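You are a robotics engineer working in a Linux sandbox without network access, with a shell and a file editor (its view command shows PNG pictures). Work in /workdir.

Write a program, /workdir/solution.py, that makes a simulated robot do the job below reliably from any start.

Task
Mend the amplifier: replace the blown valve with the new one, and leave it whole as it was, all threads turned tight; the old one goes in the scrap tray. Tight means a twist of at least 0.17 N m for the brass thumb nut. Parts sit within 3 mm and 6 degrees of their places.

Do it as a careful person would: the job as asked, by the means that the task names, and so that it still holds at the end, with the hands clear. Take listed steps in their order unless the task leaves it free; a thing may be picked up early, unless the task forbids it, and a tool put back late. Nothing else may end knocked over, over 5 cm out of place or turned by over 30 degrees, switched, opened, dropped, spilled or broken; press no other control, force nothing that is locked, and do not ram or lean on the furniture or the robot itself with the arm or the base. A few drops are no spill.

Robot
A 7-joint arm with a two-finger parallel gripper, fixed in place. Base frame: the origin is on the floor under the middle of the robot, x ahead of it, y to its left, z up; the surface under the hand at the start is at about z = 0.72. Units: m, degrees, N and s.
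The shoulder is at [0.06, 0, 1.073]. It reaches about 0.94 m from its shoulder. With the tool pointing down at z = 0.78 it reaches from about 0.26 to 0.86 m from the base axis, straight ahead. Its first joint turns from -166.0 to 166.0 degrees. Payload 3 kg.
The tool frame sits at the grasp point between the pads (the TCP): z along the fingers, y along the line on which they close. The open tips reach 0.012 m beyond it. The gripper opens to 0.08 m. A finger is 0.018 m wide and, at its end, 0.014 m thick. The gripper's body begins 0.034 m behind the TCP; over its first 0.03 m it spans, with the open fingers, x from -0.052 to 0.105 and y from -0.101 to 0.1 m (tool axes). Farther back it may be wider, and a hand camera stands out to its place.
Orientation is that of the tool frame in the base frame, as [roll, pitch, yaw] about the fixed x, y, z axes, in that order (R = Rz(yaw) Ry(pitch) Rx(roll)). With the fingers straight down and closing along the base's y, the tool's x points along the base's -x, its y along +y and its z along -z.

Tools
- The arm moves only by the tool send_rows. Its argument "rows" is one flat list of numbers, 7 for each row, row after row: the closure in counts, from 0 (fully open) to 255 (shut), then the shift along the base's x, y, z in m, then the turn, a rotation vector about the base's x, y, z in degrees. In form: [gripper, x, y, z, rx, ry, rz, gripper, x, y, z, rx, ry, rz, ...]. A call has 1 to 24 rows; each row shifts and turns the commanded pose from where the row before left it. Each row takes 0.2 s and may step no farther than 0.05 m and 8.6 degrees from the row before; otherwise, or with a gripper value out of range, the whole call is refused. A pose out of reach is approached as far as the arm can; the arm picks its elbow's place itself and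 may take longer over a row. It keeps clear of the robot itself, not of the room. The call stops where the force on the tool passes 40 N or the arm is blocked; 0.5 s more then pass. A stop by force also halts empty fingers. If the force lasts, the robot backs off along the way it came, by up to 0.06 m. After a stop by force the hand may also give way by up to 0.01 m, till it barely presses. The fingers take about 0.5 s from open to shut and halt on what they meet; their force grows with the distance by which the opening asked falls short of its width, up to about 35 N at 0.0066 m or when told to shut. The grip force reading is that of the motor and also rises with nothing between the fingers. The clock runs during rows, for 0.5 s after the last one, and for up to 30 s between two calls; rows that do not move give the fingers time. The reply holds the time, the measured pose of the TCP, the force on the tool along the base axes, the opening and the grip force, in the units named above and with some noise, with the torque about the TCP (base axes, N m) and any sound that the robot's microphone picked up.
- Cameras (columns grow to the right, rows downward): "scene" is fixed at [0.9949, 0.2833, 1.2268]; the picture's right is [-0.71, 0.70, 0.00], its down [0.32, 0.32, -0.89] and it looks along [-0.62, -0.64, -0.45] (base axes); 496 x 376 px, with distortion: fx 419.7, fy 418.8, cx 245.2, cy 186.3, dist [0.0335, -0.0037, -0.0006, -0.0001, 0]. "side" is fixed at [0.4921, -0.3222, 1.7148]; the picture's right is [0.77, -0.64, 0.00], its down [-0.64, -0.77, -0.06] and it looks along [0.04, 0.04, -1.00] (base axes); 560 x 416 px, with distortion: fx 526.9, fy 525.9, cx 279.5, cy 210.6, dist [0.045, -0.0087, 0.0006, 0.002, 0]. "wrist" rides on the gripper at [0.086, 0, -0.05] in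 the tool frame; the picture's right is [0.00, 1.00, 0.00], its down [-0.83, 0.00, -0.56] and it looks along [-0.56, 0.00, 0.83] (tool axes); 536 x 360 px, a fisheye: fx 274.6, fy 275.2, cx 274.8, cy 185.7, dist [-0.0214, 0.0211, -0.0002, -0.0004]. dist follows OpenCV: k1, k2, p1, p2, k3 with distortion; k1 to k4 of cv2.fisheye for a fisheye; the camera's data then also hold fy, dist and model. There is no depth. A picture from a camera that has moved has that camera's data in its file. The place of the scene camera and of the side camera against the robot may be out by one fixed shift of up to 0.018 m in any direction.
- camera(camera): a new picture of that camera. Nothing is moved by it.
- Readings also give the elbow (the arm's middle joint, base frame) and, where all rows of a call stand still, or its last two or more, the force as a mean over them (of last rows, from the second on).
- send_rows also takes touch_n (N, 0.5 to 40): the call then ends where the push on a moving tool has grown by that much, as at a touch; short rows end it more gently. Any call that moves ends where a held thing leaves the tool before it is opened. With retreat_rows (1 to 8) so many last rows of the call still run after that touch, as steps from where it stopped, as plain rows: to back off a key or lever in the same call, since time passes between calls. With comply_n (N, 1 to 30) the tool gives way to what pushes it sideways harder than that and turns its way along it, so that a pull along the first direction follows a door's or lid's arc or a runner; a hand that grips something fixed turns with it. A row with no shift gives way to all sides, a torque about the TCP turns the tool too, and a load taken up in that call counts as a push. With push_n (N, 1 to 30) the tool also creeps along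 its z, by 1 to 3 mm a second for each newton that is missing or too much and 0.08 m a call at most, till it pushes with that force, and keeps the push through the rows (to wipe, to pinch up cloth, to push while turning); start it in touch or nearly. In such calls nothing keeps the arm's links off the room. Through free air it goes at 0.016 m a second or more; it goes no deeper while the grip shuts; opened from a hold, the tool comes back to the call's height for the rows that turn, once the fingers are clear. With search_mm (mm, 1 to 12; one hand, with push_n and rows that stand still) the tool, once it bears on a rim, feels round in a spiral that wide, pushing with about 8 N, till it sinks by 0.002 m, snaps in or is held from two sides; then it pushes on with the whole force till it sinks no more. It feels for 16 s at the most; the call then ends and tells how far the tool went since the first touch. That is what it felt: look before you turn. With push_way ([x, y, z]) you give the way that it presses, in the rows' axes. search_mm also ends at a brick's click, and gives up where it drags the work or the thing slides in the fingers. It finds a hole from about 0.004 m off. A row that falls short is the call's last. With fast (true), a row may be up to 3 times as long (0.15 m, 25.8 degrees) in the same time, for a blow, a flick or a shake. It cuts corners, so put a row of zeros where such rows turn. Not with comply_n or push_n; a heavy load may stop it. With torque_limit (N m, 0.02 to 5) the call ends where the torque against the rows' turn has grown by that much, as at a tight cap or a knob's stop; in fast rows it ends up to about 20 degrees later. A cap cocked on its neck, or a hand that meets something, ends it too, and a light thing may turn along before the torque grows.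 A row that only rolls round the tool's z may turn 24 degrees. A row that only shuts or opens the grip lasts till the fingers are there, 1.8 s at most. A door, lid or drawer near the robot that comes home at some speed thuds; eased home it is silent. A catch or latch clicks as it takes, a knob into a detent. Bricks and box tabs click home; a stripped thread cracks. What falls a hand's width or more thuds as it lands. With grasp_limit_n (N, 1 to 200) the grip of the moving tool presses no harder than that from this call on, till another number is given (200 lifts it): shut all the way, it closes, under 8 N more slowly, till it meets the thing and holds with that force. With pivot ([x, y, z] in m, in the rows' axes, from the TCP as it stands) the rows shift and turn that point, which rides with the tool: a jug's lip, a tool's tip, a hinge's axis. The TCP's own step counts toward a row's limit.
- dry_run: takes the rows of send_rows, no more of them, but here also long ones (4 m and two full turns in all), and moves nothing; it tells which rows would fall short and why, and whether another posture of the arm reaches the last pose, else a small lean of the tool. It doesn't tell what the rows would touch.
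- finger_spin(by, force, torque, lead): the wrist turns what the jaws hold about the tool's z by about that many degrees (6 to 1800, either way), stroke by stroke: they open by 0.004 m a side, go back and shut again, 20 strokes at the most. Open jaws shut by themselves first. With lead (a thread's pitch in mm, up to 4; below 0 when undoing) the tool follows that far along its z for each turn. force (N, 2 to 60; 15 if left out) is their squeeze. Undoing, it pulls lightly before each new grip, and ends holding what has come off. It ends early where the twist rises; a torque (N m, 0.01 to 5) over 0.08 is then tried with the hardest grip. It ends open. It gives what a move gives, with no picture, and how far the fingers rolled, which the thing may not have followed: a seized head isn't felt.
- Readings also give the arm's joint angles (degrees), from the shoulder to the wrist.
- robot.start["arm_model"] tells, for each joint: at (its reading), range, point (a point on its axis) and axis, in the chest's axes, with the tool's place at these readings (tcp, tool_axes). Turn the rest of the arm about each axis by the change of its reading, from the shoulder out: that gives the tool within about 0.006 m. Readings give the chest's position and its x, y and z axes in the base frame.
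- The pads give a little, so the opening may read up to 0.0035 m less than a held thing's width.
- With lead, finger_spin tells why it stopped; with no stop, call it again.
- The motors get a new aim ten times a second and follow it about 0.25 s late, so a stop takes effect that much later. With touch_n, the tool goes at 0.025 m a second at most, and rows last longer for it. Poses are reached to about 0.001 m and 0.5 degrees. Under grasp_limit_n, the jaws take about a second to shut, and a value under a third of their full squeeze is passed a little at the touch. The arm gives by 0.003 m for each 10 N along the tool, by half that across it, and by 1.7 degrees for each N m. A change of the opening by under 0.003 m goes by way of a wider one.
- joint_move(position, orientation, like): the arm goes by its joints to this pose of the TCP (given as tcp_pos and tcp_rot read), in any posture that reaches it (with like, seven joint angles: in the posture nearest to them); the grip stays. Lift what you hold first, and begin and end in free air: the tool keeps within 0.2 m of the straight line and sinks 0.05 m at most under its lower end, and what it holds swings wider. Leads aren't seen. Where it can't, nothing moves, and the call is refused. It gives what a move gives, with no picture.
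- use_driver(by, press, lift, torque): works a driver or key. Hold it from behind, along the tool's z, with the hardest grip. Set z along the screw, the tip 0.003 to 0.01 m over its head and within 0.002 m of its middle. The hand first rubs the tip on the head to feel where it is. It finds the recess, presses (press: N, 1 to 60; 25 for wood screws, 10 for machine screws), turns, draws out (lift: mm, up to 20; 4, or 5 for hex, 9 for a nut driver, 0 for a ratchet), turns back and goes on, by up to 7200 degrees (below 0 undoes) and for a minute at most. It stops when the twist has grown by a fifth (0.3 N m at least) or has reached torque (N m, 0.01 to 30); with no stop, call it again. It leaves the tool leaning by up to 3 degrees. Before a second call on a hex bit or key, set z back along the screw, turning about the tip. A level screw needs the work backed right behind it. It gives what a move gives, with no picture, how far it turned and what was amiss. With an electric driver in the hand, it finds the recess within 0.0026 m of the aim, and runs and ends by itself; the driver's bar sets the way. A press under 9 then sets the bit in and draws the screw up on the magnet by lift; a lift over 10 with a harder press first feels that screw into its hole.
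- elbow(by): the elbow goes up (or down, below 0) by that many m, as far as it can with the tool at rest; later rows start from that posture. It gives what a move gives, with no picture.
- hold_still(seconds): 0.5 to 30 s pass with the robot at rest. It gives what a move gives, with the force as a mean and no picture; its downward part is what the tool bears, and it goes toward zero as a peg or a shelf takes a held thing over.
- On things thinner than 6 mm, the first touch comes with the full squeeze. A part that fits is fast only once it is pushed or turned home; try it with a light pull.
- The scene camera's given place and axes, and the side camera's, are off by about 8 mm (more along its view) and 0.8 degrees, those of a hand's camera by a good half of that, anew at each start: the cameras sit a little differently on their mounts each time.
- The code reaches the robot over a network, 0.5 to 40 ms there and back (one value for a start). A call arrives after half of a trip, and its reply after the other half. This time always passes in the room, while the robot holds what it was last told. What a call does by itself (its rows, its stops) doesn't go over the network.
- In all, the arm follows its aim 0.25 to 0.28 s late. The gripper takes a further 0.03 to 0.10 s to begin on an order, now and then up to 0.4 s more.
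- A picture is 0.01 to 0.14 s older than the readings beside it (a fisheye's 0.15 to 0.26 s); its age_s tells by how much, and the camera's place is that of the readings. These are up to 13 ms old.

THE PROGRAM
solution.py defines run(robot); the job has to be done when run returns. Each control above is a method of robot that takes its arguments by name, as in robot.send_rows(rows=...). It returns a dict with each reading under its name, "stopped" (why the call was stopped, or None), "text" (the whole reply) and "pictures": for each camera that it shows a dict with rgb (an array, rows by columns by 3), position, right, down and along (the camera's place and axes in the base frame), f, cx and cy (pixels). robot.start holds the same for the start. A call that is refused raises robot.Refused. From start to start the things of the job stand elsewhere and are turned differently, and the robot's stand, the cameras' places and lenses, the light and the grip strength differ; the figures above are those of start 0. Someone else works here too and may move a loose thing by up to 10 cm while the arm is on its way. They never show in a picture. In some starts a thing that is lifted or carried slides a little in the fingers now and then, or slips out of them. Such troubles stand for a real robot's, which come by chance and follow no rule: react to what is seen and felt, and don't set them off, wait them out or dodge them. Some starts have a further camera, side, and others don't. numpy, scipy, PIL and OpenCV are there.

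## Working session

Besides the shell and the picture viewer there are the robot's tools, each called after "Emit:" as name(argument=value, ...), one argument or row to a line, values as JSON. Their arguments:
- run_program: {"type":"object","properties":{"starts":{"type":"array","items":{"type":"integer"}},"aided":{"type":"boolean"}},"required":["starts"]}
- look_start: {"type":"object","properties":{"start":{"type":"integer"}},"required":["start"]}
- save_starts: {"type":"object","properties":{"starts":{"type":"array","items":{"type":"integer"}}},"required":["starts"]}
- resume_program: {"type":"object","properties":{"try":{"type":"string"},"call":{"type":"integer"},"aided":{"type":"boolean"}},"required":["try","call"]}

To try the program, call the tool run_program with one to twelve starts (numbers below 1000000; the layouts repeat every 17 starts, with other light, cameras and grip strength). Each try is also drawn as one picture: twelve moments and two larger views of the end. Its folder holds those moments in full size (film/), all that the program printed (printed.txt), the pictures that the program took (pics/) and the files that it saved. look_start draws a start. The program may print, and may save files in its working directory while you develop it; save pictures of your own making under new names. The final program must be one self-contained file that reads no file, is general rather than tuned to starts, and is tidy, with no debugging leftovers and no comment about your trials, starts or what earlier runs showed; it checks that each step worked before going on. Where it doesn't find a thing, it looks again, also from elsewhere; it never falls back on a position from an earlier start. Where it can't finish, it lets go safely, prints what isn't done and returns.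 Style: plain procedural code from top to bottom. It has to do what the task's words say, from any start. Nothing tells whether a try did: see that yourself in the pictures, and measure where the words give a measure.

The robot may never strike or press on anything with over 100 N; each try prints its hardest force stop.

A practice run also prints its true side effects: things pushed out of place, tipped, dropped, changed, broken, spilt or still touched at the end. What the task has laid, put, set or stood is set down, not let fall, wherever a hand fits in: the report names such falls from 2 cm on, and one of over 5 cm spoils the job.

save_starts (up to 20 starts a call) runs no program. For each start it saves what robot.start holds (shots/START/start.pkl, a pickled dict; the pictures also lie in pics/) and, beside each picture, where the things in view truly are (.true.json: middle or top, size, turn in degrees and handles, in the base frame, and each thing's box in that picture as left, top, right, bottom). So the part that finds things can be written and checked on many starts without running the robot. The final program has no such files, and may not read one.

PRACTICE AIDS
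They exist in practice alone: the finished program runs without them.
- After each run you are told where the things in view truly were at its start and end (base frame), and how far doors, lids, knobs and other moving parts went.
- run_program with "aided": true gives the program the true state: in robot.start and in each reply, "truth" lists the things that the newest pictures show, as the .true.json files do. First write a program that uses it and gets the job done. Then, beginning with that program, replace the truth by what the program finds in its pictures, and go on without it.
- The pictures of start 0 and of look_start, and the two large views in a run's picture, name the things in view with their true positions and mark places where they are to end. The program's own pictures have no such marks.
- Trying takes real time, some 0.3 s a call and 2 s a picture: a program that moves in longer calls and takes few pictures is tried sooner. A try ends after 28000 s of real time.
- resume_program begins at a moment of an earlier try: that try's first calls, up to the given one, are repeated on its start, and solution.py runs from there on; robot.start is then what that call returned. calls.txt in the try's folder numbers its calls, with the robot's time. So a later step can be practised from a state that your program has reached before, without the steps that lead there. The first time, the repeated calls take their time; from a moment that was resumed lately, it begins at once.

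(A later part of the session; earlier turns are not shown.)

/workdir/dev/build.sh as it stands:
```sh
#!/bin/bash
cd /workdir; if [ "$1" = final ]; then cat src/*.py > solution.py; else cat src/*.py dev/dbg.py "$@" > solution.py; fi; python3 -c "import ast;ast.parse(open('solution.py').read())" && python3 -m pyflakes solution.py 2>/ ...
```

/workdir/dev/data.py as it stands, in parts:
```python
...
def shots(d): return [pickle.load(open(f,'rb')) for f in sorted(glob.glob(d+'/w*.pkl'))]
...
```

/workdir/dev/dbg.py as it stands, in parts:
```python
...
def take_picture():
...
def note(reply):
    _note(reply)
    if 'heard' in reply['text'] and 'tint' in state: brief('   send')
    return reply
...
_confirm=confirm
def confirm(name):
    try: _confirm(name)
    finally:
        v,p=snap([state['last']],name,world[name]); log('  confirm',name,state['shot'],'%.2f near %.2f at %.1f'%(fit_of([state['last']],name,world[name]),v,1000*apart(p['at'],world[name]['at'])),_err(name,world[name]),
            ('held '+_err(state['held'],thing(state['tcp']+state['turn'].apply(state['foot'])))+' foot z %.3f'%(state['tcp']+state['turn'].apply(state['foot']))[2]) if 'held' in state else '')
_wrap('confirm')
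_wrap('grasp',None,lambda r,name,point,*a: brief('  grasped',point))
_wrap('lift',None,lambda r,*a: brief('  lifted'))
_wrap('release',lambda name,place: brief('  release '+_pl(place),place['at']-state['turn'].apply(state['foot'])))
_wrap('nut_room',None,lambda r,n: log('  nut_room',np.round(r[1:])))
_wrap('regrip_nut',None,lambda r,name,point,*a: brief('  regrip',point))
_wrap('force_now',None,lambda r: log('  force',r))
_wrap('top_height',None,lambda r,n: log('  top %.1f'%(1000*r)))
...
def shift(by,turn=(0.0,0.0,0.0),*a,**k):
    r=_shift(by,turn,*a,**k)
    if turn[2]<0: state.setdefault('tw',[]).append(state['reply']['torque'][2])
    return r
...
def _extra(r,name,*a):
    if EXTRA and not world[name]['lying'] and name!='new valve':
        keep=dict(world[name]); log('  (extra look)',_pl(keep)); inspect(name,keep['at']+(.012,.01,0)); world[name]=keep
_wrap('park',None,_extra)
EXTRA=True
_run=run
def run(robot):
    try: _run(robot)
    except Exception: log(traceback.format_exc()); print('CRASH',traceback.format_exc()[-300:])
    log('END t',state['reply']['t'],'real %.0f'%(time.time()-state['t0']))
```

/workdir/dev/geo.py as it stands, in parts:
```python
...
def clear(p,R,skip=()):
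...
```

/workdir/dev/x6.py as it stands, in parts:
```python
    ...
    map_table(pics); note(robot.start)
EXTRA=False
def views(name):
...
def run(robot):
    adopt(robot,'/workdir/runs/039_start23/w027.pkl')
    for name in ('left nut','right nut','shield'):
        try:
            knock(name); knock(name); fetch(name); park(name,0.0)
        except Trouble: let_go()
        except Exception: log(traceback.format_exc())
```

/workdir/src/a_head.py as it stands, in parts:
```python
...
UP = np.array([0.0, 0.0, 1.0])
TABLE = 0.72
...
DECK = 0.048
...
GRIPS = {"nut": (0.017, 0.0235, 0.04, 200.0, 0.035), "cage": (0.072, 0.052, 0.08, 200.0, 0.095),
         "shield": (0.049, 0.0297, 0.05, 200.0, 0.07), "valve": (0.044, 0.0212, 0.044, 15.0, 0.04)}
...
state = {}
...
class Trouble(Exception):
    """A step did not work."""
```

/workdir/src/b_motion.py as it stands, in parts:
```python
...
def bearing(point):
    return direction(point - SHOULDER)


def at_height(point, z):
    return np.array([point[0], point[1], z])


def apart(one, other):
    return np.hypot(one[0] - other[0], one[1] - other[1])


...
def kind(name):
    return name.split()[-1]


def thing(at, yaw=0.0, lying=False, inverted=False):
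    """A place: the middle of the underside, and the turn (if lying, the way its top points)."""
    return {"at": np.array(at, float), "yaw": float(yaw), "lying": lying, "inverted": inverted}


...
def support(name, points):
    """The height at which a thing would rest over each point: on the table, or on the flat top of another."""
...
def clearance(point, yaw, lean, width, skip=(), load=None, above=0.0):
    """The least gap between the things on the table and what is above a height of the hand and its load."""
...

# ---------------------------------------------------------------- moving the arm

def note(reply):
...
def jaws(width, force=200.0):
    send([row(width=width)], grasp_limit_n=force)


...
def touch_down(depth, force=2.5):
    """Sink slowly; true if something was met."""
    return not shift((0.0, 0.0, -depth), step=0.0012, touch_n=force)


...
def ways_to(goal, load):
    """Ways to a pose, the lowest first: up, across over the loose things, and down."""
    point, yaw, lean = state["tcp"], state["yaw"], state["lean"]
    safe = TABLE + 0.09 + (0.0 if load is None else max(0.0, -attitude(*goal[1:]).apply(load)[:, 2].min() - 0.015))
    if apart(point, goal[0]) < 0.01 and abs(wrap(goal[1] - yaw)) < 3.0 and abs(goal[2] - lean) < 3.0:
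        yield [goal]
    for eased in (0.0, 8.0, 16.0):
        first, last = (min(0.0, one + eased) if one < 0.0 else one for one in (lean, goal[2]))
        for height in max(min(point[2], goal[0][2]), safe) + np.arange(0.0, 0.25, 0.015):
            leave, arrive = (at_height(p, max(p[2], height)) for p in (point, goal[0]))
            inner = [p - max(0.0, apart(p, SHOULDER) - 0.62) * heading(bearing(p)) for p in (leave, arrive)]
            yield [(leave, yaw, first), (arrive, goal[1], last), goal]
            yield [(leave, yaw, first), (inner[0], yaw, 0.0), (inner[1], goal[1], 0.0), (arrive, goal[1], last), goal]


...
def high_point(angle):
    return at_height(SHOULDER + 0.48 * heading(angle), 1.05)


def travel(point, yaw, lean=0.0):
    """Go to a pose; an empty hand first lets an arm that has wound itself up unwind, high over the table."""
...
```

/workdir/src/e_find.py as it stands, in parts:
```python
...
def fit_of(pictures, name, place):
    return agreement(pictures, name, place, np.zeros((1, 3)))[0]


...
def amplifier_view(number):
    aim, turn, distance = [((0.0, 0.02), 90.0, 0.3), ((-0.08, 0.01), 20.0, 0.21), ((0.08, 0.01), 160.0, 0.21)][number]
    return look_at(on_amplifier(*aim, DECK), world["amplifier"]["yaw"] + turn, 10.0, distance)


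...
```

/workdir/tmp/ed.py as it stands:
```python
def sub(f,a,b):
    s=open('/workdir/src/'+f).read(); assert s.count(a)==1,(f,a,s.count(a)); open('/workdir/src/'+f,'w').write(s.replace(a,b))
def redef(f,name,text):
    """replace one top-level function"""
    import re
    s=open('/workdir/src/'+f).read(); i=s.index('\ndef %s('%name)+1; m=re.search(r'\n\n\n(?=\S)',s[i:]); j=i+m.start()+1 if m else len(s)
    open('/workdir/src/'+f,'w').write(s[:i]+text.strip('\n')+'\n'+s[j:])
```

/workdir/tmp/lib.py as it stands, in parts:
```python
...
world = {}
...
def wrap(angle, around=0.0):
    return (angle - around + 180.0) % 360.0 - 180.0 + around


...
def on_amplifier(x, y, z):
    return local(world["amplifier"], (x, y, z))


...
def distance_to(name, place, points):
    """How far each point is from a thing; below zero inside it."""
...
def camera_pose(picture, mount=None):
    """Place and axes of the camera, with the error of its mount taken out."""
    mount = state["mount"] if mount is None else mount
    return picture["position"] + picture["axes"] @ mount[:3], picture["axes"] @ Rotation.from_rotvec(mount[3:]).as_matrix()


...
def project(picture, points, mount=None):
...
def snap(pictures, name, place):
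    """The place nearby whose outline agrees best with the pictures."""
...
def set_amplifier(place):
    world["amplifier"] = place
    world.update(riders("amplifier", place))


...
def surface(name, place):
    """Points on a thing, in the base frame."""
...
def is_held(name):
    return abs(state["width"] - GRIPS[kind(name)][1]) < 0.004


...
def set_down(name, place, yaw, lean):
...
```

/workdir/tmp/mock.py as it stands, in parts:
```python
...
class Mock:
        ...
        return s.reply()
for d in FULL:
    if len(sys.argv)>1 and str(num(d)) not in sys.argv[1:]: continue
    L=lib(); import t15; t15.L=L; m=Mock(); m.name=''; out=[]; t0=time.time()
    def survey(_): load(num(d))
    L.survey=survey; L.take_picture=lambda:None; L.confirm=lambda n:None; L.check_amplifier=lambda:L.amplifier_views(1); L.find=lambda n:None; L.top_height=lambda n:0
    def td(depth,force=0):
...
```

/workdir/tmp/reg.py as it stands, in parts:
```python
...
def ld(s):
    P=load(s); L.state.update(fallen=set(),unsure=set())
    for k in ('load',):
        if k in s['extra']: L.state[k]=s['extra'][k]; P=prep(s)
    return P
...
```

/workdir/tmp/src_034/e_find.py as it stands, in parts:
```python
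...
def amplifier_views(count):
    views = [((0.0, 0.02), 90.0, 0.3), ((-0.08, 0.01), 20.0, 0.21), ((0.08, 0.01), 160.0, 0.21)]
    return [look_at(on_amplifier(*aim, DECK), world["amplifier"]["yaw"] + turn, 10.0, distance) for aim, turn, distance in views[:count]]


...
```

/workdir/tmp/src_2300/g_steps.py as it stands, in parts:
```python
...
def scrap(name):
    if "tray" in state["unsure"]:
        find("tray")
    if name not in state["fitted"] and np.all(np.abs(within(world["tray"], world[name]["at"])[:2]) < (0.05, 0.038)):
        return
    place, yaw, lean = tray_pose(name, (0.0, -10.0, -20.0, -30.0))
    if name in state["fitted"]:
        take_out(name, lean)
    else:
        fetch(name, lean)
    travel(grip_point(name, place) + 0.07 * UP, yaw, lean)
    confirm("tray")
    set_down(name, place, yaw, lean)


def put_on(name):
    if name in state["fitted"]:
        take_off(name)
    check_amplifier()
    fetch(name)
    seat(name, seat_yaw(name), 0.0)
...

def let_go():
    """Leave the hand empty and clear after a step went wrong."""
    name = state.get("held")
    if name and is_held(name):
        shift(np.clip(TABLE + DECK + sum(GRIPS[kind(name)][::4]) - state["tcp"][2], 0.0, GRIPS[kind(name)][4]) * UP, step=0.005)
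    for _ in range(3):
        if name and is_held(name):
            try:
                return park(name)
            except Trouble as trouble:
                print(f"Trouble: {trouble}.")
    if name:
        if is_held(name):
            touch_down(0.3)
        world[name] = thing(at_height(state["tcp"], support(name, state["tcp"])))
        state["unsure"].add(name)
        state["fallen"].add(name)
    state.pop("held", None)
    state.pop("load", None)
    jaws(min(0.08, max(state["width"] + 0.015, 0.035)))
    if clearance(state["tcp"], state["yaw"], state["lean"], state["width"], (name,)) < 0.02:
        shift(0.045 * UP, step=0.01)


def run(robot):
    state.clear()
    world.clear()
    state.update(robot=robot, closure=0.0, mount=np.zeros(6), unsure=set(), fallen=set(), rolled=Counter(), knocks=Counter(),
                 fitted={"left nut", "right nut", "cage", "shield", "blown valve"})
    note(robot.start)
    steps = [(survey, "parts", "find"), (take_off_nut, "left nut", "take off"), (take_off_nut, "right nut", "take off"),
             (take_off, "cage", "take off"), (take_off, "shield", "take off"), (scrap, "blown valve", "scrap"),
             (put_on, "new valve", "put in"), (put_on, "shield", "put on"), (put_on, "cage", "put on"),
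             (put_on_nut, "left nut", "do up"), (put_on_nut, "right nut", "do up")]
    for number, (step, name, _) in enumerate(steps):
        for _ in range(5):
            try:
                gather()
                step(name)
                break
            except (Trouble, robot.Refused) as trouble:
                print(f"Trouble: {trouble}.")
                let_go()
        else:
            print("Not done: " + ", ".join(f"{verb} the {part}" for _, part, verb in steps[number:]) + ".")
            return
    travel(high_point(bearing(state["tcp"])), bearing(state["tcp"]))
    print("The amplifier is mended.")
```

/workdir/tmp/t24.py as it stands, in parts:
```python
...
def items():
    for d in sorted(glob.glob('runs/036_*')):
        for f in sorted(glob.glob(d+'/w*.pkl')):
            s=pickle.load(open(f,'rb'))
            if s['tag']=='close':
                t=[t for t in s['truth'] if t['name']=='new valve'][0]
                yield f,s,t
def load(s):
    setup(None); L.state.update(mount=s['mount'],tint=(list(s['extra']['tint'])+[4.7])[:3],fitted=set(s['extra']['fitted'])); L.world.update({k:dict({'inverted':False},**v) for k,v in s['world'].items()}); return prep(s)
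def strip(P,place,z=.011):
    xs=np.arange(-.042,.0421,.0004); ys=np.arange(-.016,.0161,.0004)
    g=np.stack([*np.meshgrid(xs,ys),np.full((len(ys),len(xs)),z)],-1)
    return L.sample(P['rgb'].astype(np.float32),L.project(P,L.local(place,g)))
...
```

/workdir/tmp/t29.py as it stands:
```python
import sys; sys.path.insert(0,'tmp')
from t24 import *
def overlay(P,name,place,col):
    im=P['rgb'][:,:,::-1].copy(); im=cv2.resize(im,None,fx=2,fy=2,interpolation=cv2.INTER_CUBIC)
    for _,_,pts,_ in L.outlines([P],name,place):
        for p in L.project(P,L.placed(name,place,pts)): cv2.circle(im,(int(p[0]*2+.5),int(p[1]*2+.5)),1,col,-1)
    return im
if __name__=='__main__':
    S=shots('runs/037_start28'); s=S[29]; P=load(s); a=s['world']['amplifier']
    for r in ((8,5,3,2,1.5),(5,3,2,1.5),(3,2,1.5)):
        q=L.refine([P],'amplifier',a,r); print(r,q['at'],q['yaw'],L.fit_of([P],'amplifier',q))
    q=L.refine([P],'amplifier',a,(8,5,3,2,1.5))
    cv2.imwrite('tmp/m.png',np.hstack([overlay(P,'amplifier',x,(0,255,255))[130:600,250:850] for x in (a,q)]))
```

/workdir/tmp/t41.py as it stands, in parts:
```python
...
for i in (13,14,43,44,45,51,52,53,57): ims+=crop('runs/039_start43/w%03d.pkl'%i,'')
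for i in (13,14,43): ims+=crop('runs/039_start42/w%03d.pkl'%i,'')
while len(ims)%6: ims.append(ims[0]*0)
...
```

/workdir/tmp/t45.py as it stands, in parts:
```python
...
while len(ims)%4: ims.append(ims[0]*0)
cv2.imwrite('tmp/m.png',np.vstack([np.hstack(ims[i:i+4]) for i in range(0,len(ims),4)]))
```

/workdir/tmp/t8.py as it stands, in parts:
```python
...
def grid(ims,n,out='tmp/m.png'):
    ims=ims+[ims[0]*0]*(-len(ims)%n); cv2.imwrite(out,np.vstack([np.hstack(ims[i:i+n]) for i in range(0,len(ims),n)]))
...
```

```bash
cd /workdir; grep -vE 'lifted|== find' runs/042_start23/log.txt | cut -c1-170
```

```text
  confirm left nut w000 0.58 near 0.61 at 1.5 e -0.3 -0.8 tz 0.727 tilt 0 ty -107.0 
  grasped t360 c12 [0.2 0.2 0. ] y-88 l-0 F [0.01, 0.05, 0.15] Tz 0.02 w 0.024 q3 -7 q6 17 
  release (0.2964 0.3959 0.720 y2.0 INV) t379 c21 [ 0.  0. -0.] y2 l0 F [-0.2, -0.3, 0.6] Tz -0.01 w 0.024 q3 6 q6 10 ['row 3: touch']
  confirm left nut w001 0.56 near 0.71 at 1.5 e 0.4 -0.1 tz 0.727 tilt 0 ty -17.0 
  grasped t394 c32 [ 0.9 -0.6 -0.7] y2 l48 F [0.0, 0.02, 0.41] Tz 0.01 w 0.0239 q3 23 q6 60 
  release (0.2949 0.3955 0.720 y-43.3 L) t414 c42 [0.  0.  0.6] y137 l-30 F [1.2, 0.9, 1.0] Tz -0.04 w 0.0239 q3 47 q6 13 ['row 24: touch']
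  cand left nut w003 0.68(0.2964 0.3925 0.720 y0.0) 0.62(0.2919 0.3925 0.720 y93.0 L)
  inspect left nut True (0.2941 0.3953 0.720 y318.4 L) e -0.9 0.3 tz 0.732 tilt 90 ty 47.0
  confirm left nut w006 0.22 near 0.22 at 0.0 e -0.9 0.3 tz 0.732 tilt 90 ty 47.0 
  grasped t456 c66 [-0.1 -1.1 -0.8] y138 l48 F [0.17, -0.31, 0.06] Tz 0.01 w 0.0236 q3 -31 q6 46 
  release (0.2954 0.3953 0.720 y138.2 INV) t473 c75 [0.  0.  3.1] y138 l-30 F [0.4, -0.5, -0.1] Tz -0.04 w 0.0236 q3 14 q6 26 ['row 24: touch']
  cand left nut w008 1.06(0.2939 0.3938 0.720 y0.0) 0.72(0.2894 0.3938 0.720 y12.0 L)
  inspect left nut True (0.2938 0.3957 0.720 y138.2 INV) e -0.2 -0.3 tz 0.727 tilt 180 ty -20.0
== tip_up left nut t494 c86 real 171
  confirm left nut w011 0.42 near 0.42 at 0.0 e -0.2 -0.3 tz 0.727 tilt 180 ty -20.0 
  grasped t514 c99 [-0.5  1.   0.4] y138 l48 F [0.11, -0.06, -0.16] Tz 0.02 w 0.0238 q3 -40 q6 42 
  release (0.2948 0.3960 0.720 y137.9 L) t532 c108 [0.  0.  2.2] y137 l-30 F [0.0, 0.3, 0.1] Tz -0.02 w 0.0237 q3 2 q6 30 ['row 24: touch']
  cand left nut w013 0.93(0.2948 0.3960 0.720 y141.0 L) 0.71(0.2933 0.3990 0.720 y0.0)
  inspect left nut True (0.2947 0.3961 0.720 y136.9 L) e -0.3 0.1 tz 0.732 tilt 90 ty 49.0
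== tip_up left nut t553 c119 real 235
  confirm left nut w016 0.38 near 0.38 at 0.0 e -0.3 0.1 tz 0.732 tilt 90 ty 49.0 
  grasped t573 c132 [-0.2  0.4 -0.2] y137 l48 F [0.0, 0.04, -0.14] Tz -0.02 w 0.0238 q3 -42 q6 43 
  release (0.2939 0.3959 0.720 y136.9) t590 c141 [0.  0.  1.8] y137 l-30 F [0.6, 0.3, 0.0] Tz 0.0 w 0.0237 q3 -1 q6 32 ['row 24: touch']
  cand left nut w018 1.14(0.2954 0.3959 0.720 y0.0) 0.75(0.2909 0.3959 0.720 y-12.0 L)
  inspect left nut True (0.2944 0.3957 0.720 y136.9) e -0.6 -0.3 tz 0.727 tilt 0 ty 122.0
  confirm left nut w021 0.68 near 0.68 at 0.0 e -0.6 -0.3 tz 0.727 tilt 0 ty 122.0 
  grasped t630 c163 [ 0.6  0.  -0.2] y137 l-0 F [0.02, -0.19, 0.22] Tz 0.0 w 0.0239 q3 -16 q6 13 
  release (0.2940 0.3957 0.720 y137.0) t643 c171 [0.  0.  0.3] y137 l-0 F [0.7, -0.7, 0.4] Tz 0.01 w 0.0239 q3 -16 q6 13 ['row 2: touch']
  confirm right nut w022 0.52 near 0.56 at 1.5 e -0.4 1.0 tz 0.727 tilt 0 ty -105.0 
  grasped t662 c185 [ 0.4  0.7 -0.6] y194 l-0 F [0.25, -0.1, 0.54] Tz -0.06 w 0.0241 q3 -8 q6 22 
  release (0.6540 0.0555 0.720 y329.4 INV) t685 c195 [0. 0. 0.] y-30 l-0 F [0.1, 0.1, 1.4] Tz -0.03 w 0.0241 q3 -42 q6 40 ['row 3: touch']
  confirm right nut w023 0.66 near 0.72 at 1.5 e 0.0 0.5 tz 0.727 tilt 0 ty 32.0 
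  grasped t703 c209 [ 0.7 -0.  -0.7] y-41 l48 F [-0.03, -0.12, 0.14] Tz 0.0 w 0.0229 q3 -32 q6 99 
  release (0.6544 -0.0831 0.720 y-265.6 L) t722 c218 [0.  0.  0.4] y-86 l-30 F [-0.5, 0.1, -0.5] Tz 0.0 w 0.0229 q3 -58 q6 35 ['row 3: touch']
  cand right nut w025 0.89(0.6574 -0.0831 0.720 y93.0 L) 0.67(0.6589 -0.0816 0.720 y0.0)
  inspect right nut True (0.6574 -0.0824 0.720 y93.6 L) e -0.6 -0.4 tz 0.732 tilt 90 ty 4.0
  confirm right nut w028 0.38 near 0.38 at 0.0 e -0.6 -0.4 tz 0.732 tilt 90 ty 4.0 
  grasped t767 c242 [-0.1 -0.3  0.6] y-86 l48 F [-0.15, 0.07, -0.05] Tz 0.0 w 0.0238 q3 22 q6 59 
  release (0.6538 -0.0835 0.720 y-86.3 INV) t784 c251 [0.  0.  2.5] y-86 l-30 F [-0.1, 0.7, 0.8] Tz 0.01 w 0.0238 q3 -35 q6 24 ['row 24: touch']
  cand right nut w030 1.00(0.6508 -0.0850 0.720 y0.0) 0.69(0.6493 -0.0865 0.720 y75.0 L)
  inspect right nut True (0.6529 -0.0839 0.720 y-86.3 INV) e -1.1 0.1 tz 0.727 tilt 180 ty 1.0
== tip_up right nut t803 c262 real 515
  confirm right nut w033 0.62 near 0.64 at 1.5 e -1.1 0.1 tz 0.727 tilt 180 ty 1.0 
  grasped t818 c272 [ 0.1  0.8 -0.5] y-86 l48 F [0.26, 0.21, 0.14] Tz -0.01 w 0.0238 q3 -8 q6 70 
  release (0.6538 -0.0844 0.720 y-86.1 L) t835 c280 [0.  0.  1.9] y-86 l-30 F [0.4, -0.3, -0.8] Tz -0.01 w 0.0238 q3 -42 q6 24 ['row 24: touch']
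  cand right nut w035 0.82(0.6538 -0.0874 0.720 y96.0 L) 0.67(0.6553 -0.0874 0.720 y0.0)
  inspect right nut True (0.6536 -0.0838 0.720 y272.8 L) e -1.4 0.2 tz 0.732 tilt 90 ty 2.0
== tip_up right nut t854 c291 real 574
  confirm right nut w038 0.37 near 0.37 at 0.0 e -1.4 0.2 tz 0.732 tilt 90 ty 2.0 
  grasped t870 c301 [-1.  -0.1 -0.6] y-87 l48 F [-0.17, -0.01, 0.52] Tz 0.01 w 0.024 q3 -17 q6 75 
  release (0.6553 0.0742 0.720 y137.8) t892 c311 [0.  0.  0.7] y138 l-30 F [0.8, 0.2, -0.9] Tz -0.01 w 0.024 q3 19 q6 59 ['row 24: touch']
  cand right nut w040 1.12(0.6553 0.0742 0.720 y0.0) 0.79(0.6523 0.0742 0.720 y6.0 L)
  inspect right nut True (0.6546 0.0740 0.720 y137.8) e -0.4 0.0 tz 0.727 tilt 0 ty -135.0
  confirm right nut w043 0.51 near 0.58 at 1.5 e -0.4 0.0 tz 0.727 tilt 0 ty -135.0 
  grasped t934 c336 [-0.7  0.3 -0.2] y68 l0 F [0.02, 0.03, 0.0] Tz 0.0 w 0.024 q3 -9 q6 26 
  release (0.6563 0.0749 0.720 y67.8) t949 c345 [0.  0.  0.1] y68 l-0 F [0.5, 0.3, -0.9] Tz 0.02 w 0.024 q3 -8 q6 26 ['row 4: touch']
  confirm shield w044 0.59 near 0.59 at 0.0 e -0.6 0.7 tz 0.751 tilt 0 ty -91.0 
  grasped t971 c360 [-0.   1.5  0.1] y145 l48 F [0.08, 0.06, -0.05] Tz -0.02 w 0.0296 q3 -27 q6 32 
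  release (0.4341 0.2544 0.720 y-35.3 L) t987 c369 [0.  0.  7.3] y145 l-30 F [-0.1, -0.2, 0.7] Tz 0.01 w 0.0296 q3 21 q6 35 ['row 21: touch']
  cand shield w046 0.87(0.4341 0.2649 0.720 y144.0 L) 0.26(0.4341 0.2844 0.720 y42.0 L) 0.24(0.4146 0.2514 0.720 y0.0)
  inspect shield True (0.4344 0.2654 0.720 y324.7 L) e -0.6 0.4 tz 0.735 tilt 90 ty -125.0
  confirm shield w049 0.37 near 0.49 at 1.5 e -0.6 0.4 tz 0.735 tilt 90 ty -125.0 
  grasped t1031 c394 [-0.2 -0.5 -0.6] y145 l48 F [-0.12, 0.0, -0.06] Tz 0.02 w 0.0293 q3 -51 q6 15 
  release (0.4332 0.2341 0.720 y144.4 INV) t1050 c403 [0.  0.  0.9] y144 l-42 F [0.1, -0.4, 0.0] Tz -0.03 w 0.0293 q3 -10 q6 59 ['row 2: touch']
  cand shield w051 0.82(0.4332 0.2341 0.720 y0.0) 0.32(0.4497 0.2341 0.720 y165.0 L) 0.21(0.4632 0.2461 0.720 y120.0 L)
  inspect shield True (0.4327 0.2345 0.720 y144.4 INV) e -1.3 0.5 tz 0.751 tilt 180 ty -123.0
== tip_up shield t1073 c415 real 815
  confirm shield w054 0.52 near 0.66 at 1.5 e -1.3 0.5 tz 0.751 tilt 180 ty -123.0 
  grasped t1091 c425 [-0.2  0.2  0.2] y145 l48 F [0.16, -0.03, 0.09] Tz 0.02 w 0.0295 q3 -52 q6 15 
  release (0.4344 0.2545 0.720 y144.5 L) t1106 c432 [0.  0.  6.5] y145 l-30 F [0.5, 0.4, 0.4] Tz 0.01 w 0.0295 q3 4 q6 40 ['row 23: touch']
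  cand shield w056 0.90(0.4299 0.2560 0.720 y144.0 L) 0.29(0.4164 0.2530 0.720 y0.0) 0.27(0.4254 0.2755 0.720 y42.0 L)
  inspect shield True (0.4299 0.2563 0.720 y144.0 L) e -1.1 0.3 tz 0.735 tilt 90 ty -126.0
== tip_up shield t1129 c444 real 876
  confirm shield w059 0.33 near 0.52 at 1.5 e -1.1 0.3 tz 0.735 tilt 90 ty -126.0 
  grasped t1149 c457 [ 0.7 -0.3 -0.3] y144 l48 F [-0.34, -0.04, 0.12] Tz 0.0 w 0.0297 q3 -52 q6 13 
  release (0.5145 0.2150 0.720 y324.0) t1172 c467 [0.  0.  0.8] y-36 l-42 F [0.1, 0.0, 1.0] Tz -0.03 w 0.0297 q3 -54 q6 13 ['row 2: touch']
  cand shield w061 1.01(0.5130 0.2150 0.720 y0.0) 0.25(0.5385 0.2330 0.720 y120.0 L) 0.20(0.5490 0.2120 0.720 y18.0 L)
  inspect shield True (0.5132 0.2156 0.720 y324.0) e -0.8 0.6 tz 0.751 tilt 0 ty 47.0
  confirm shield w064 0.50 near 0.50 at 0.0 e -0.8 0.6 tz 0.751 tilt 0 ty 47.0 
  grasped t1211 c490 [-0.4  0.1  0.3] y14 l0 F [0.07, 0.08, -0.02] Tz -0.01 w 0.03 q3 13 q6 19 
  release (0.5345 0.1937 0.720 y59.0) t1229 c499 [ 0.   0.  -0.1] y59 l-0 F [-0.5, -0.6, 1.6] Tz 0.02 w 0.03 q3 17 q6 21 ['row 4: touch']
```

```bash
cd /workdir; cat > tmp/t47.py <<'E'
import sys; sys.path.insert(0,'tmp')
from reg import *
ims=[]
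def crop(s,pt,rm,lab):
    P=ld(s); u,v=L.project(P,pt); d=np.linalg.norm(L.camera_pose(P)[0]-pt); r=int(rm/d*275)
    im=cv2.getRectSubPix(P['rgb'][:,:,::-1].copy(),(2*r,2*r),(float(u),float(v))); im=cv2.resize(im,(300,300),interpolation=cv2.INTER_CUBIC)
    im=np.clip(im*(90/max(im.mean(),30)),0,255).astype(np.uint8); cv2.putText(im,lab,(2,12),0,.45,(0,255,255)); ims.append(im)
for d in ('runs/039_start23','runs/039_start21','runs/039_start19','runs/039_start42'):
    for i,s in enumerate(shots(d)):
        if s['tag'].startswith('put_on:new valve'):
            ld(s)
            if 'check' in s['tag']: crop(s,L.on_amplifier(-.044,0,.05),.03,d[-2:]+' socket far')
            elif 'grasp' in s['tag']: crop(s,L.world['new valve']['at']+.028*L.UP,.032,d[-2:]+' valve')
            else: crop(s,L.on_amplifier(-.044,0,.06),.032,d[-2:]+' socket')
while len(ims)%3: ims.append(ims[0]*0)
cv2.imwrite('tmp/m.png',np.vstack([np.hstack(ims[i:i+3]) for i in range(0,len(ims),3)]))
for k in range(17): s=pickle.load(open('shots/%d/start.pkl'%k,'rb')); print(s['chest position'],s['tcp_pos'],end='; ')
E
python3 tmp/t47.py
```

```text
[0.0001, -0.0001, 1.0729] [0.4224, -0.2083, 1.1229]; [-0.0, 0.0001, 1.073] [0.3904, 0.016, 1.138]; [0.0, 0.0001, 1.073] [0.4119, 0.2662, 1.0438]; [-0.0001, 0.0001, 1.0731] [0.3867, 0.1378, 1.0849]; [-0.0001, 0.0001, 1.0731] [0.493, 0.0737, 1.095]; [0.0001, 0.0001, 1.0731] [0.2266, -0.3539, 1.1043]; [-0.0001, -0.0001, 1.073] [0.3752, 0.0416, 1.0838]; [-0.0001, -0.0, 1.073] [0.3835, -0.2353, 1.1303]; [-0.0001, -0.0001, 1.0731] [0.4686, 0.1259, 1.0546]; [0.0, -0.0, 1.073] [0.4091, -0.1751, 1.0939]; [0.0001, 0.0001, 1.0729] [0.3551, 0.3838, 1.1137]; [0.0001, -0.0002, 1.0729] [0.4804, 0.0686, 1.0403]; [0.0002, -0.0001, 1.073] [0.3111, 0.2724, 1.1407]; [-0.0, 0.0001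, 1.073] [0.3731, 0.1654, 1.0817]; [0.0002, 0.0001, 1.0732] [0.2353, 0.4572, 1.0639]; [-0.0002, 0.0001, 1.0732] [0.2221, 0.3508, 1.0575]; [0.0002, -0.0, 1.0729] [0.3664, 0.3238, 1.1373]; 
```

View /workdir/tmp/m.png

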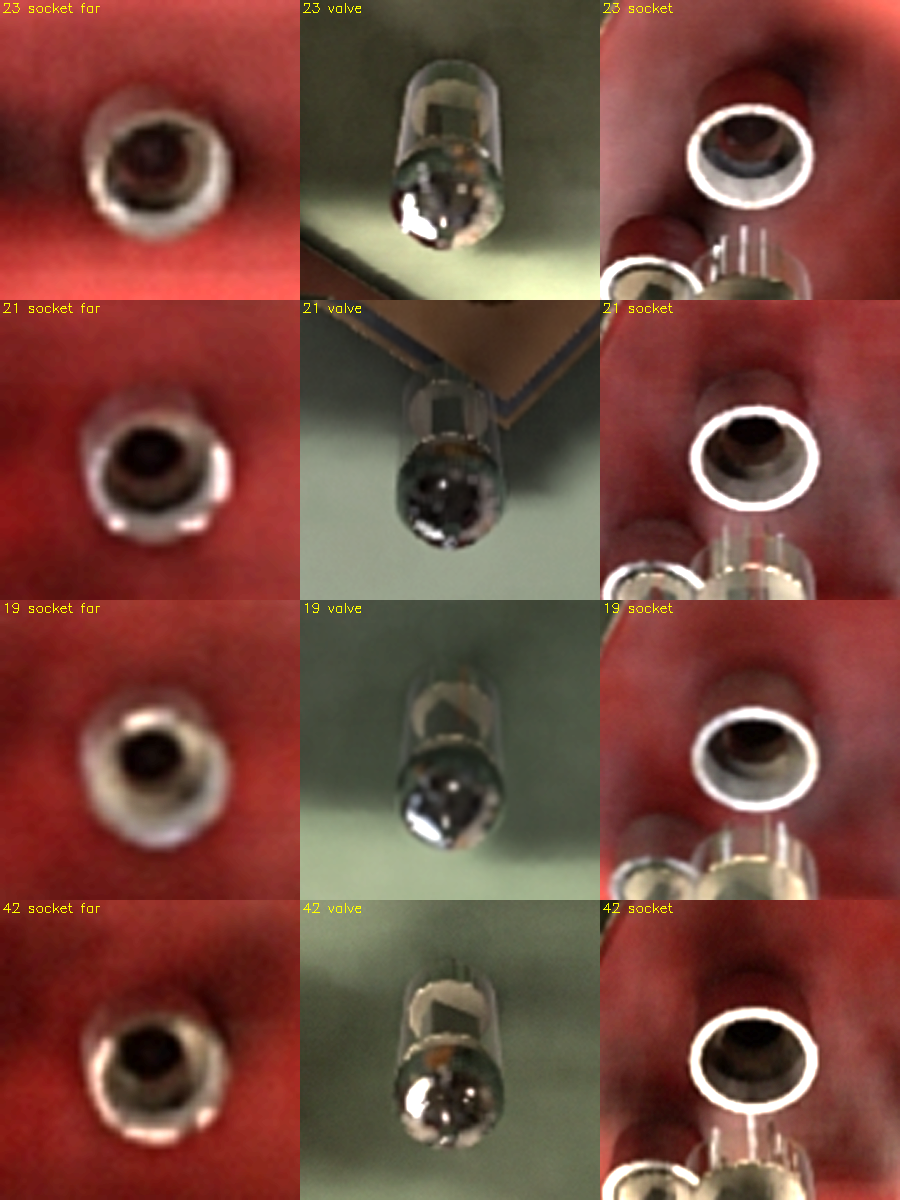

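```bash
cd /workdir; python3 - <<'E'
import sys; sys.path.insert(0,'tmp')
from ed import *
G='g_steps.py'
redef('e_find.py','confirm','''
def confirm(name):
    """A last look: has the thing stayed where it was? A place that was doubted and then found again is trusted."""
    pictures, at = [take_picture()], world[name]["at"]
    value, place = snap(pictures, name, world[name])
    doubtful = value < 0.2 or (fit_of(pictures, name, world[name]) < 0.6 * value and apart(place["at"], at) > 0.004)
    doubted = state["doubted"].pop(name, None)
    if doubtful and (doubted is None or apart(doubted, at) > 0.003):
        state["unsure"].add(name)
        state["doubted"][name] = at
        raise Trouble(f"the {name} is not where it was")
''')
sub('b_motion.py','safe = TABLE + 0.09 + (0.0 if load is None else max(','safe = TABLE + 0.09 + (0.02 if load is None else max(')
sub('b_motion.py','''# ---------------------------------------------------------------- moving the arm
''','''# ---------------------------------------------------------------- moving the arm
''')
sub('a_head.py','''    """A step did not work."""
''','''    """A step did not work."""


def attempt(action, *arguments):
    """Do something; false, with the reason printed, if it went wrong."""
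    try:
        action(*arguments)
    except (Trouble, state["robot"].Refused) as trouble:
        print(f"Trouble: {trouble}.")
        return False
    return True
''')
sub(G,'''    set_down(name, place, yaw, lean)


def put_on(''','''    set_down(name, place, yaw, lean)
    if not attempt(confirm, "tray"):
        state["unsure"].add(name)
        state["fallen"].add(name)
        raise Trouble(f"the {name} may have missed the tray")


def put_on(''')
redef(G,'let_go','''
def let_go():
    """Leave the hand empty and clear after a step went wrong."""
    name = state.get("held")
    if name and is_held(name):
        shift(np.clip(TABLE + DECK + sum(GRIPS[kind(name)][::4]) - state["tcp"][2], 0.0, GRIPS[kind(name)][4]) * UP, step=0.005)
    for _ in range(3):
        if "held" in state and is_held(name) and attempt(park, name):
            return
    if "held" in state:
        if is_held(name):
            touch_down(0.3)
        world[name] = thing(at_height(state["tcp"], support(name, state["tcp"])))
        state["unsure"].add(name)
        state["fallen"].add(name)
        del state["held"], state["load"]
    jaws(min(0.08, max(state["width"] + 0.015, 0.035)))
    if clearance(state["tcp"], state["yaw"], state["lean"], state["width"], (name,)) < 0.02:
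        shift(0.045 * UP, step=0.01)


def withdraw(_):
    travel(high_point(bearing(state["tcp"])), bearing(state["tcp"]))
''')
redef(G,'run','''
def run(robot):
    state.clear()
    world.clear()
    state.update(robot=robot, closure=0.0, mount=np.zeros(6), unsure=set(), fallen=set(), doubted={}, rolled=Counter(),
                 knocks=Counter(), fitted={"left nut", "right nut", "cage", "shield", "blown valve"})
    note(robot.start)
    steps = [(survey, "parts", "find"), (take_off_nut, "left nut", "take off"), (take_off_nut, "right nut", "take off"),
             (take_off, "cage", "take off"), (take_off, "shield", "take off"), (scrap, "blown valve", "scrap"),
             (put_on, "new valve", "put in"), (put_on, "shield", "put on"), (put_on, "cage", "put on"),
             (put_on_nut, "left nut", "do up"), (put_on_nut, "right nut", "do up"), (withdraw, "hand", "withdraw")]
    for number, (step, name, _) in enumerate(steps):
        for _ in range(6):
            if attempt(gather) and attempt(step, name):
                break
            attempt(let_go)
        else:
            print("Not done: " + ", ".join(f"{verb} the {part}" for _, part, verb in steps[number:]) + ".")
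            return
    print("The amplifier is mended.")
''')
s=open('dev/dbg.py').read().replace('EXTRA=True','EXTRA=False'); open('dev/dbg.py','w').write(s)
s=open('dev/x5.py').read().replace('fallen=set(),','fallen=set(),doubted={},'); open('dev/x5.py','w').write(s)
s=open('tmp/mock.py').read().replace('L.amplifier_views(1)','L.amplifier_view(0)'); open('tmp/mock.py','w').write(s)
E
sed -n 1,30p tmp/t15.py; time python3 tmp/mock.py 2>&1 | cut -c1-220
```

```text
import sys; sys.path.insert(0,'tmp')
from t3 import *
def load(n):
    w,t,m=pickle.load(open('tmp/world%d.pkl'%n,'rb')); L.world.clear(); L.world.update(w); L.state.update(table=t,mount=m,fitted={'cage','shield','left nut','right nut','blown valve'},unsure=set())
if __name__=='__main__':
 for n in map(int,sys.argv[1:]):
  load(n); ay=L.world['amplifier']['yaw']
  for name in ('left nut',):
    p=L.grip_point(name,L.seat_of(name)); print(n,name,p.round(3),'ay',round(ay),'bearing',round(L.bearing(p)))
    for lean in (-20,-25,-30,35,45,55):
        psi=np.arange(-20,91,10); yaws=ay+psi+(180 if lean>0 else 0)
        print(lean,'gap',[round(1000*L.clearance(p,y,lean,.04,(name,),above=p[2]+.002)) for y in yaws],'arm',[round(L.arm_room(p,y,lean)) for y in yaws])
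Traceback (most recent call last):
  File "/workdir/tmp/mock.py", line 36, in <module>
    L.run(m); print(num(d),'t%.0f cpu %.0f'%(m.t,time.time()-t0),*out)
    ~~~~~^^^
  File "/workdir/tmp/lib.py", line 1392, in run
    if attempt(gather) and attempt(step, name):
                           ~~~~~~~^^^^^^^^^^^^
  File "/workdir/tmp/lib.py", line 73, in attempt
    action(*arguments)
    ~~~~~~^^^^^^^^^^^^
  File "/workdir/tmp/lib.py", line 1251, in take_off_nut
    check_amplifier()
    ~~~~~~~~~~~~~~~^^
  File "/workdir/tmp/mock.py", line 23, in <lambda>
    L.survey=survey; L.take_picture=lambda:None; L.confirm=lambda n:None; L.check_amplifier=lambda:L.amplifier_view(0); L.find=lambda n:None; L.top_height=lambda n:0
                                                                                                   ~~~~~~~~~~~~~~~~^^^
  File "/workdir/tmp/lib.py", line 790, in amplifier_view
    return look_at(on_amplifier(*aim, DECK), world["amplifier"]["yaw"] + turn, 10.0, distance)
  File "/workdir/tmp/lib.py", line 495, in look_at
    if tcp[2] > TABLE + 0.03 and arm_room(tcp, yaw, lean) > 15.0 and clearance(tcp, yaw, lean, state["width"], (), state.get("load")) > 0.02:
                                                                     ~~~~~~~~~^^^^^^^^^^^^^^^^^^^^^^^^^^^^^^^^^^^^^^^^^^^^^^^^^^^^^^^
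  File "/workdir/tmp/lib.py", line 219, in clearance
    gap = min(gap, distance_to(name, place, points).min())
                   ~~~~~~~~~~~^^^^^^^^^^^^^^^^^^^^^
  File "/workdir/tmp/lib.py", line 168, in distance_to
    origin, axes = own_frame(name, place)
                   ~~~~~~~~~^^^^^^^^^^^^^
  File "/workdir/tmp/lib.py", line 151, in own_frame
    if place["inverted"]:
       ~~~~~^^^^^^^^^^^^
KeyError: 'inverted'
real	0m0.506s
user	0m0.621s
sys	0m0.061s
```

```bash
cd /workdir; sed -i "s/L.world.update(w);/L.world.update({k:dict({'inverted':False},**v) for k,v in w.items()});/" tmp/t15.py; time python3 tmp/mock.py 2>&1 | cut -c1-220; dev/build.sh
```

```text
The amplifier is mended.
34 t488 cpu 9 lef(-0.04,-0.13 r0.46) rig(0.03,-0.18 r0.48) cag(0.15,-0.28 r0.54) shi(-0.14,-0.12 r0.40) blo(0.24,-0.06 r0.72)
The amplifier is mended.
18 t496 cpu 9 lef(0.00,-0.13 r0.50) rig(0.06,-0.19 r0.53) cag(-0.29,0.10 r0.47) shi(0.12,-0.25 r0.57) blo(0.27,-0.07 r0.77)
The amplifier is mended.
19 t496 cpu 9 lef(0.01,-0.13 r0.50) rig(0.15,-0.12 r0.46) cag(0.25,0.01 r0.58) shi(-0.04,-0.21 r0.46) blo(0.18,0.21 r0.79)
The amplifier is mended.
37 t500 cpu 8 lef(0.04,-0.13 r0.56) rig(0.06,-0.22 r0.47) cag(-0.07,-0.28 r0.47) shi(0.14,-0.17 r0.51) blo(0.27,0.01 r0.70)
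The amplifier is mended.
21 t481 cpu 7 lef(0.07,-0.14 r0.52) rig(0.16,-0.10 r0.53) cag(-0.01,-0.19 r0.52) shi(0.24,-0.07 r0.55) blo(0.22,0.17 r0.79)
The amplifier is mended.
39 t506 cpu 8 lef(0.02,-0.13 r0.46) rig(0.11,-0.13 r0.54) cag(-0.41,0.22 r0.47) shi(-0.15,0.19 r0.51) blo(0.13,0.26 r0.75)
The amplifier is mended.
23 t477 cpu 8 lef(0.01,-0.13 r0.52) rig(0.09,-0.13 r0.57) cag(0.05,-0.23 r0.46) shi(-0.08,-0.13 r0.49) blo(0.24,0.04 r0.78)
The amplifier is mended.
41 t500 cpu 8 lef(0.03,-0.13 r0.51) rig(0.10,-0.17 r0.46) cag(0.21,-0.20 r0.45) shi(-0.04,-0.19 r0.46) blo(0.25,0.04 r0.70) new(-0.21,-0.26 r0.47)
The amplifier is mended.
42 t476 cpu 8 lef(0.07,-0.13 r0.45) rig(0.21,-0.02 r0.51) cag(0.31,-0.01 r0.52) shi(0.18,-0.10 r0.43) blo(0.20,0.23 r0.76)
The amplifier is mended.
43 t476 cpu 8 lef(0.08,-0.14 r0.47) rig(0.14,-0.19 r0.46) cag(0.29,-0.18 r0.56) shi(-0.21,0.01 r0.58) blo(0.24,0.03 r0.69)
The amplifier is mended.
44 t473 cpu 8 lef(0.01,-0.13 r0.46) rig(-0.08,-0.14 r0.49) cag(0.21,-0.10 r0.46) shi(-0.15,-0.20 r0.48) blo(0.22,0.15 r0.70)
The amplifier is mended.
28 t533 cpu 9 lef(0.21,0.04 r0.47) rig(0.21,0.12 r0.54) cag(0.30,0.23 r0.60) shi(-0.02,-0.40 r0.52) blo(0.04,0.31 r0.79)
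The amplifier is mended.
46 t495 cpu 8 lef(-0.05,-0.13 r0.51) rig(-0.03,-0.21 r0.49) cag(-0.02,-0.35 r0.48) shi(-0.20,-0.02 r0.45) blo(0.20,-0.17 r0.72)
The amplifier is mended.
47 t489 cpu 7 lef(-0.00,-0.17 r0.58) rig(0.09,-0.17 r0.57) cag(-0.02,-0.27 r0.48) shi(0.18,-0.21 r0.55) blo(0.24,0.03 r0.79)
The amplifier is mended.
48 t487 cpu 8 lef(-0.00,-0.13 r0.53) rig(-0.10,-0.12 r0.49) cag(0.04,-0.23 r0.46) shi(-0.20,-0.12 r0.47) blo(0.24,0.01 r0.78)
The amplifier is mended.
32 t555 cpu 8 lef(0.18,-0.12 r0.57) rig(0.16,-0.22 r0.49) cag(0.28,-0.08 r0.59) shi(0.02,-0.35 r0.46) blo(0.24,0.15 r0.82) newL(0.08,-0.15 r0.58) new(0.08,-0.15 r0.58)
The amplifier is mended.
33 t488 cpu 8 lef(-0.04,-0.12 r0.49) rig(0.05,-0.12 r0.56) cag(-0.26,-0.02 r0.46) shi(0.12,-0.18 r0.58) blo(0.26,0.02 r0.81)
real	2m19.367s
user	2m19.132s
sys	0m0.040s
```

```bash
cd /workdir; cat > tmp/mock2.py <<'E'
# the kinematic mock on randomly perturbed layouts
import sys,io,contextlib; sys.path.insert(0,'tmp')
src=open('tmp/mock.py').read(); head,body=src.split('for d in FULL:')
exec(head)
def perturb(rng):
    base=dict(L.world); grid,room=L.state['table']; rim=None
    top=cv2.convexHull(grid[room>.03][:,:2].astype(np.float32))
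    for _ in range(2000):
        W={}
        for k,v in base.items():
            if k in L.SEATS and k!='new valve': continue
            W[k]=L.thing(v['at']+np.r_[rng.normal(0,.03,2),0],v['yaw']+rng.uniform(-25,25),v['lying'])
        W['new valve']=L.thing([*W['new valve']['at'][:2],.72],rng.uniform(0,360),rng.random()<.3)
        ok=all(L.distance_to(a,W[a],L.surface(b,W[b])).min()>.025 and L.distance_to(b,W[b],L.surface(a,W[a])).min()>.025 for a in W for b in W if a<b)
        ok=ok and L.apart(W['tray']['at'],L.SHOULDER)<.85 and .35<L.apart(W['new valve']['at'],L.SHOULDER)<.80 and .47<L.apart(W['amplifier']['at'],L.SHOULDER)<.76
        if ok: break
    L.world.clear(); L.world.update(W); L.set_amplifier(W['amplifier'])
    room=100*0+0.01*__import__('scipy.ndimage').ndimage.distance_transform_edt(cv2.fillConvexPoly(np.zeros(room.shape,np.uint8),((top[:,0]-grid[0,0,:2])/.01).astype(np.int32)[:,::-1].copy(),1))+.02
    L.state['table']=(grid,room)
    a=W['amplifier']; v=W['new valve']
    return 'amp r%.2f rel %.0f valve r%.2f %s rel %.0f tray r%.2f'%(L.apart(a['at'],L.SHOULDER),L.wrap(a['yaw']-L.bearing(a['at'])),L.apart(v['at'],L.SHOULDER),'L'*v['lying'],L.wrap(v['yaw']-L.bearing(v['at'])),L.apart(W['tray']['at'],L.SHOULDER))
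body=body.replace("    if len(sys.argv)>1 and str(num(d)) not in sys.argv[1:]: continue\n","    d=FULL[seed%17]; info=[]\n").replace("def survey(_): load(num(d))","def survey(_): load(num(d)); info.append(perturb(np.random.default_rng(seed)))")
body=body[:body.index('    L.run(m)')]+"""    buf=io.StringIO()
    with contextlib.redirect_stdout(buf): L.run(m)
    txt=buf.getvalue().strip().split('\\n'); print(seed,info[0],'t%.0f'%m.t,'OK' if len(txt)==1 else ('ok ' if 'mended' in txt[-1] else 'FAIL ')+' | '.join(sorted(set(txt[:-1]))),flush=True)
"""
exec('for seed in '+sys.argv[1]+':'+body)
E
nohup python3 tmp/mock2.py 'range(0,150)' > tmp/mock2.out 2>&1 &
sleep 20; cat tmp/mock2.out
```

```text
0 amp r0.56 rel -31 valve r0.63  rel -1 tray r0.70 t487 OK
1 amp r0.54 rel -35 valve r0.79  rel -7 tray r0.77 t488 OK
```

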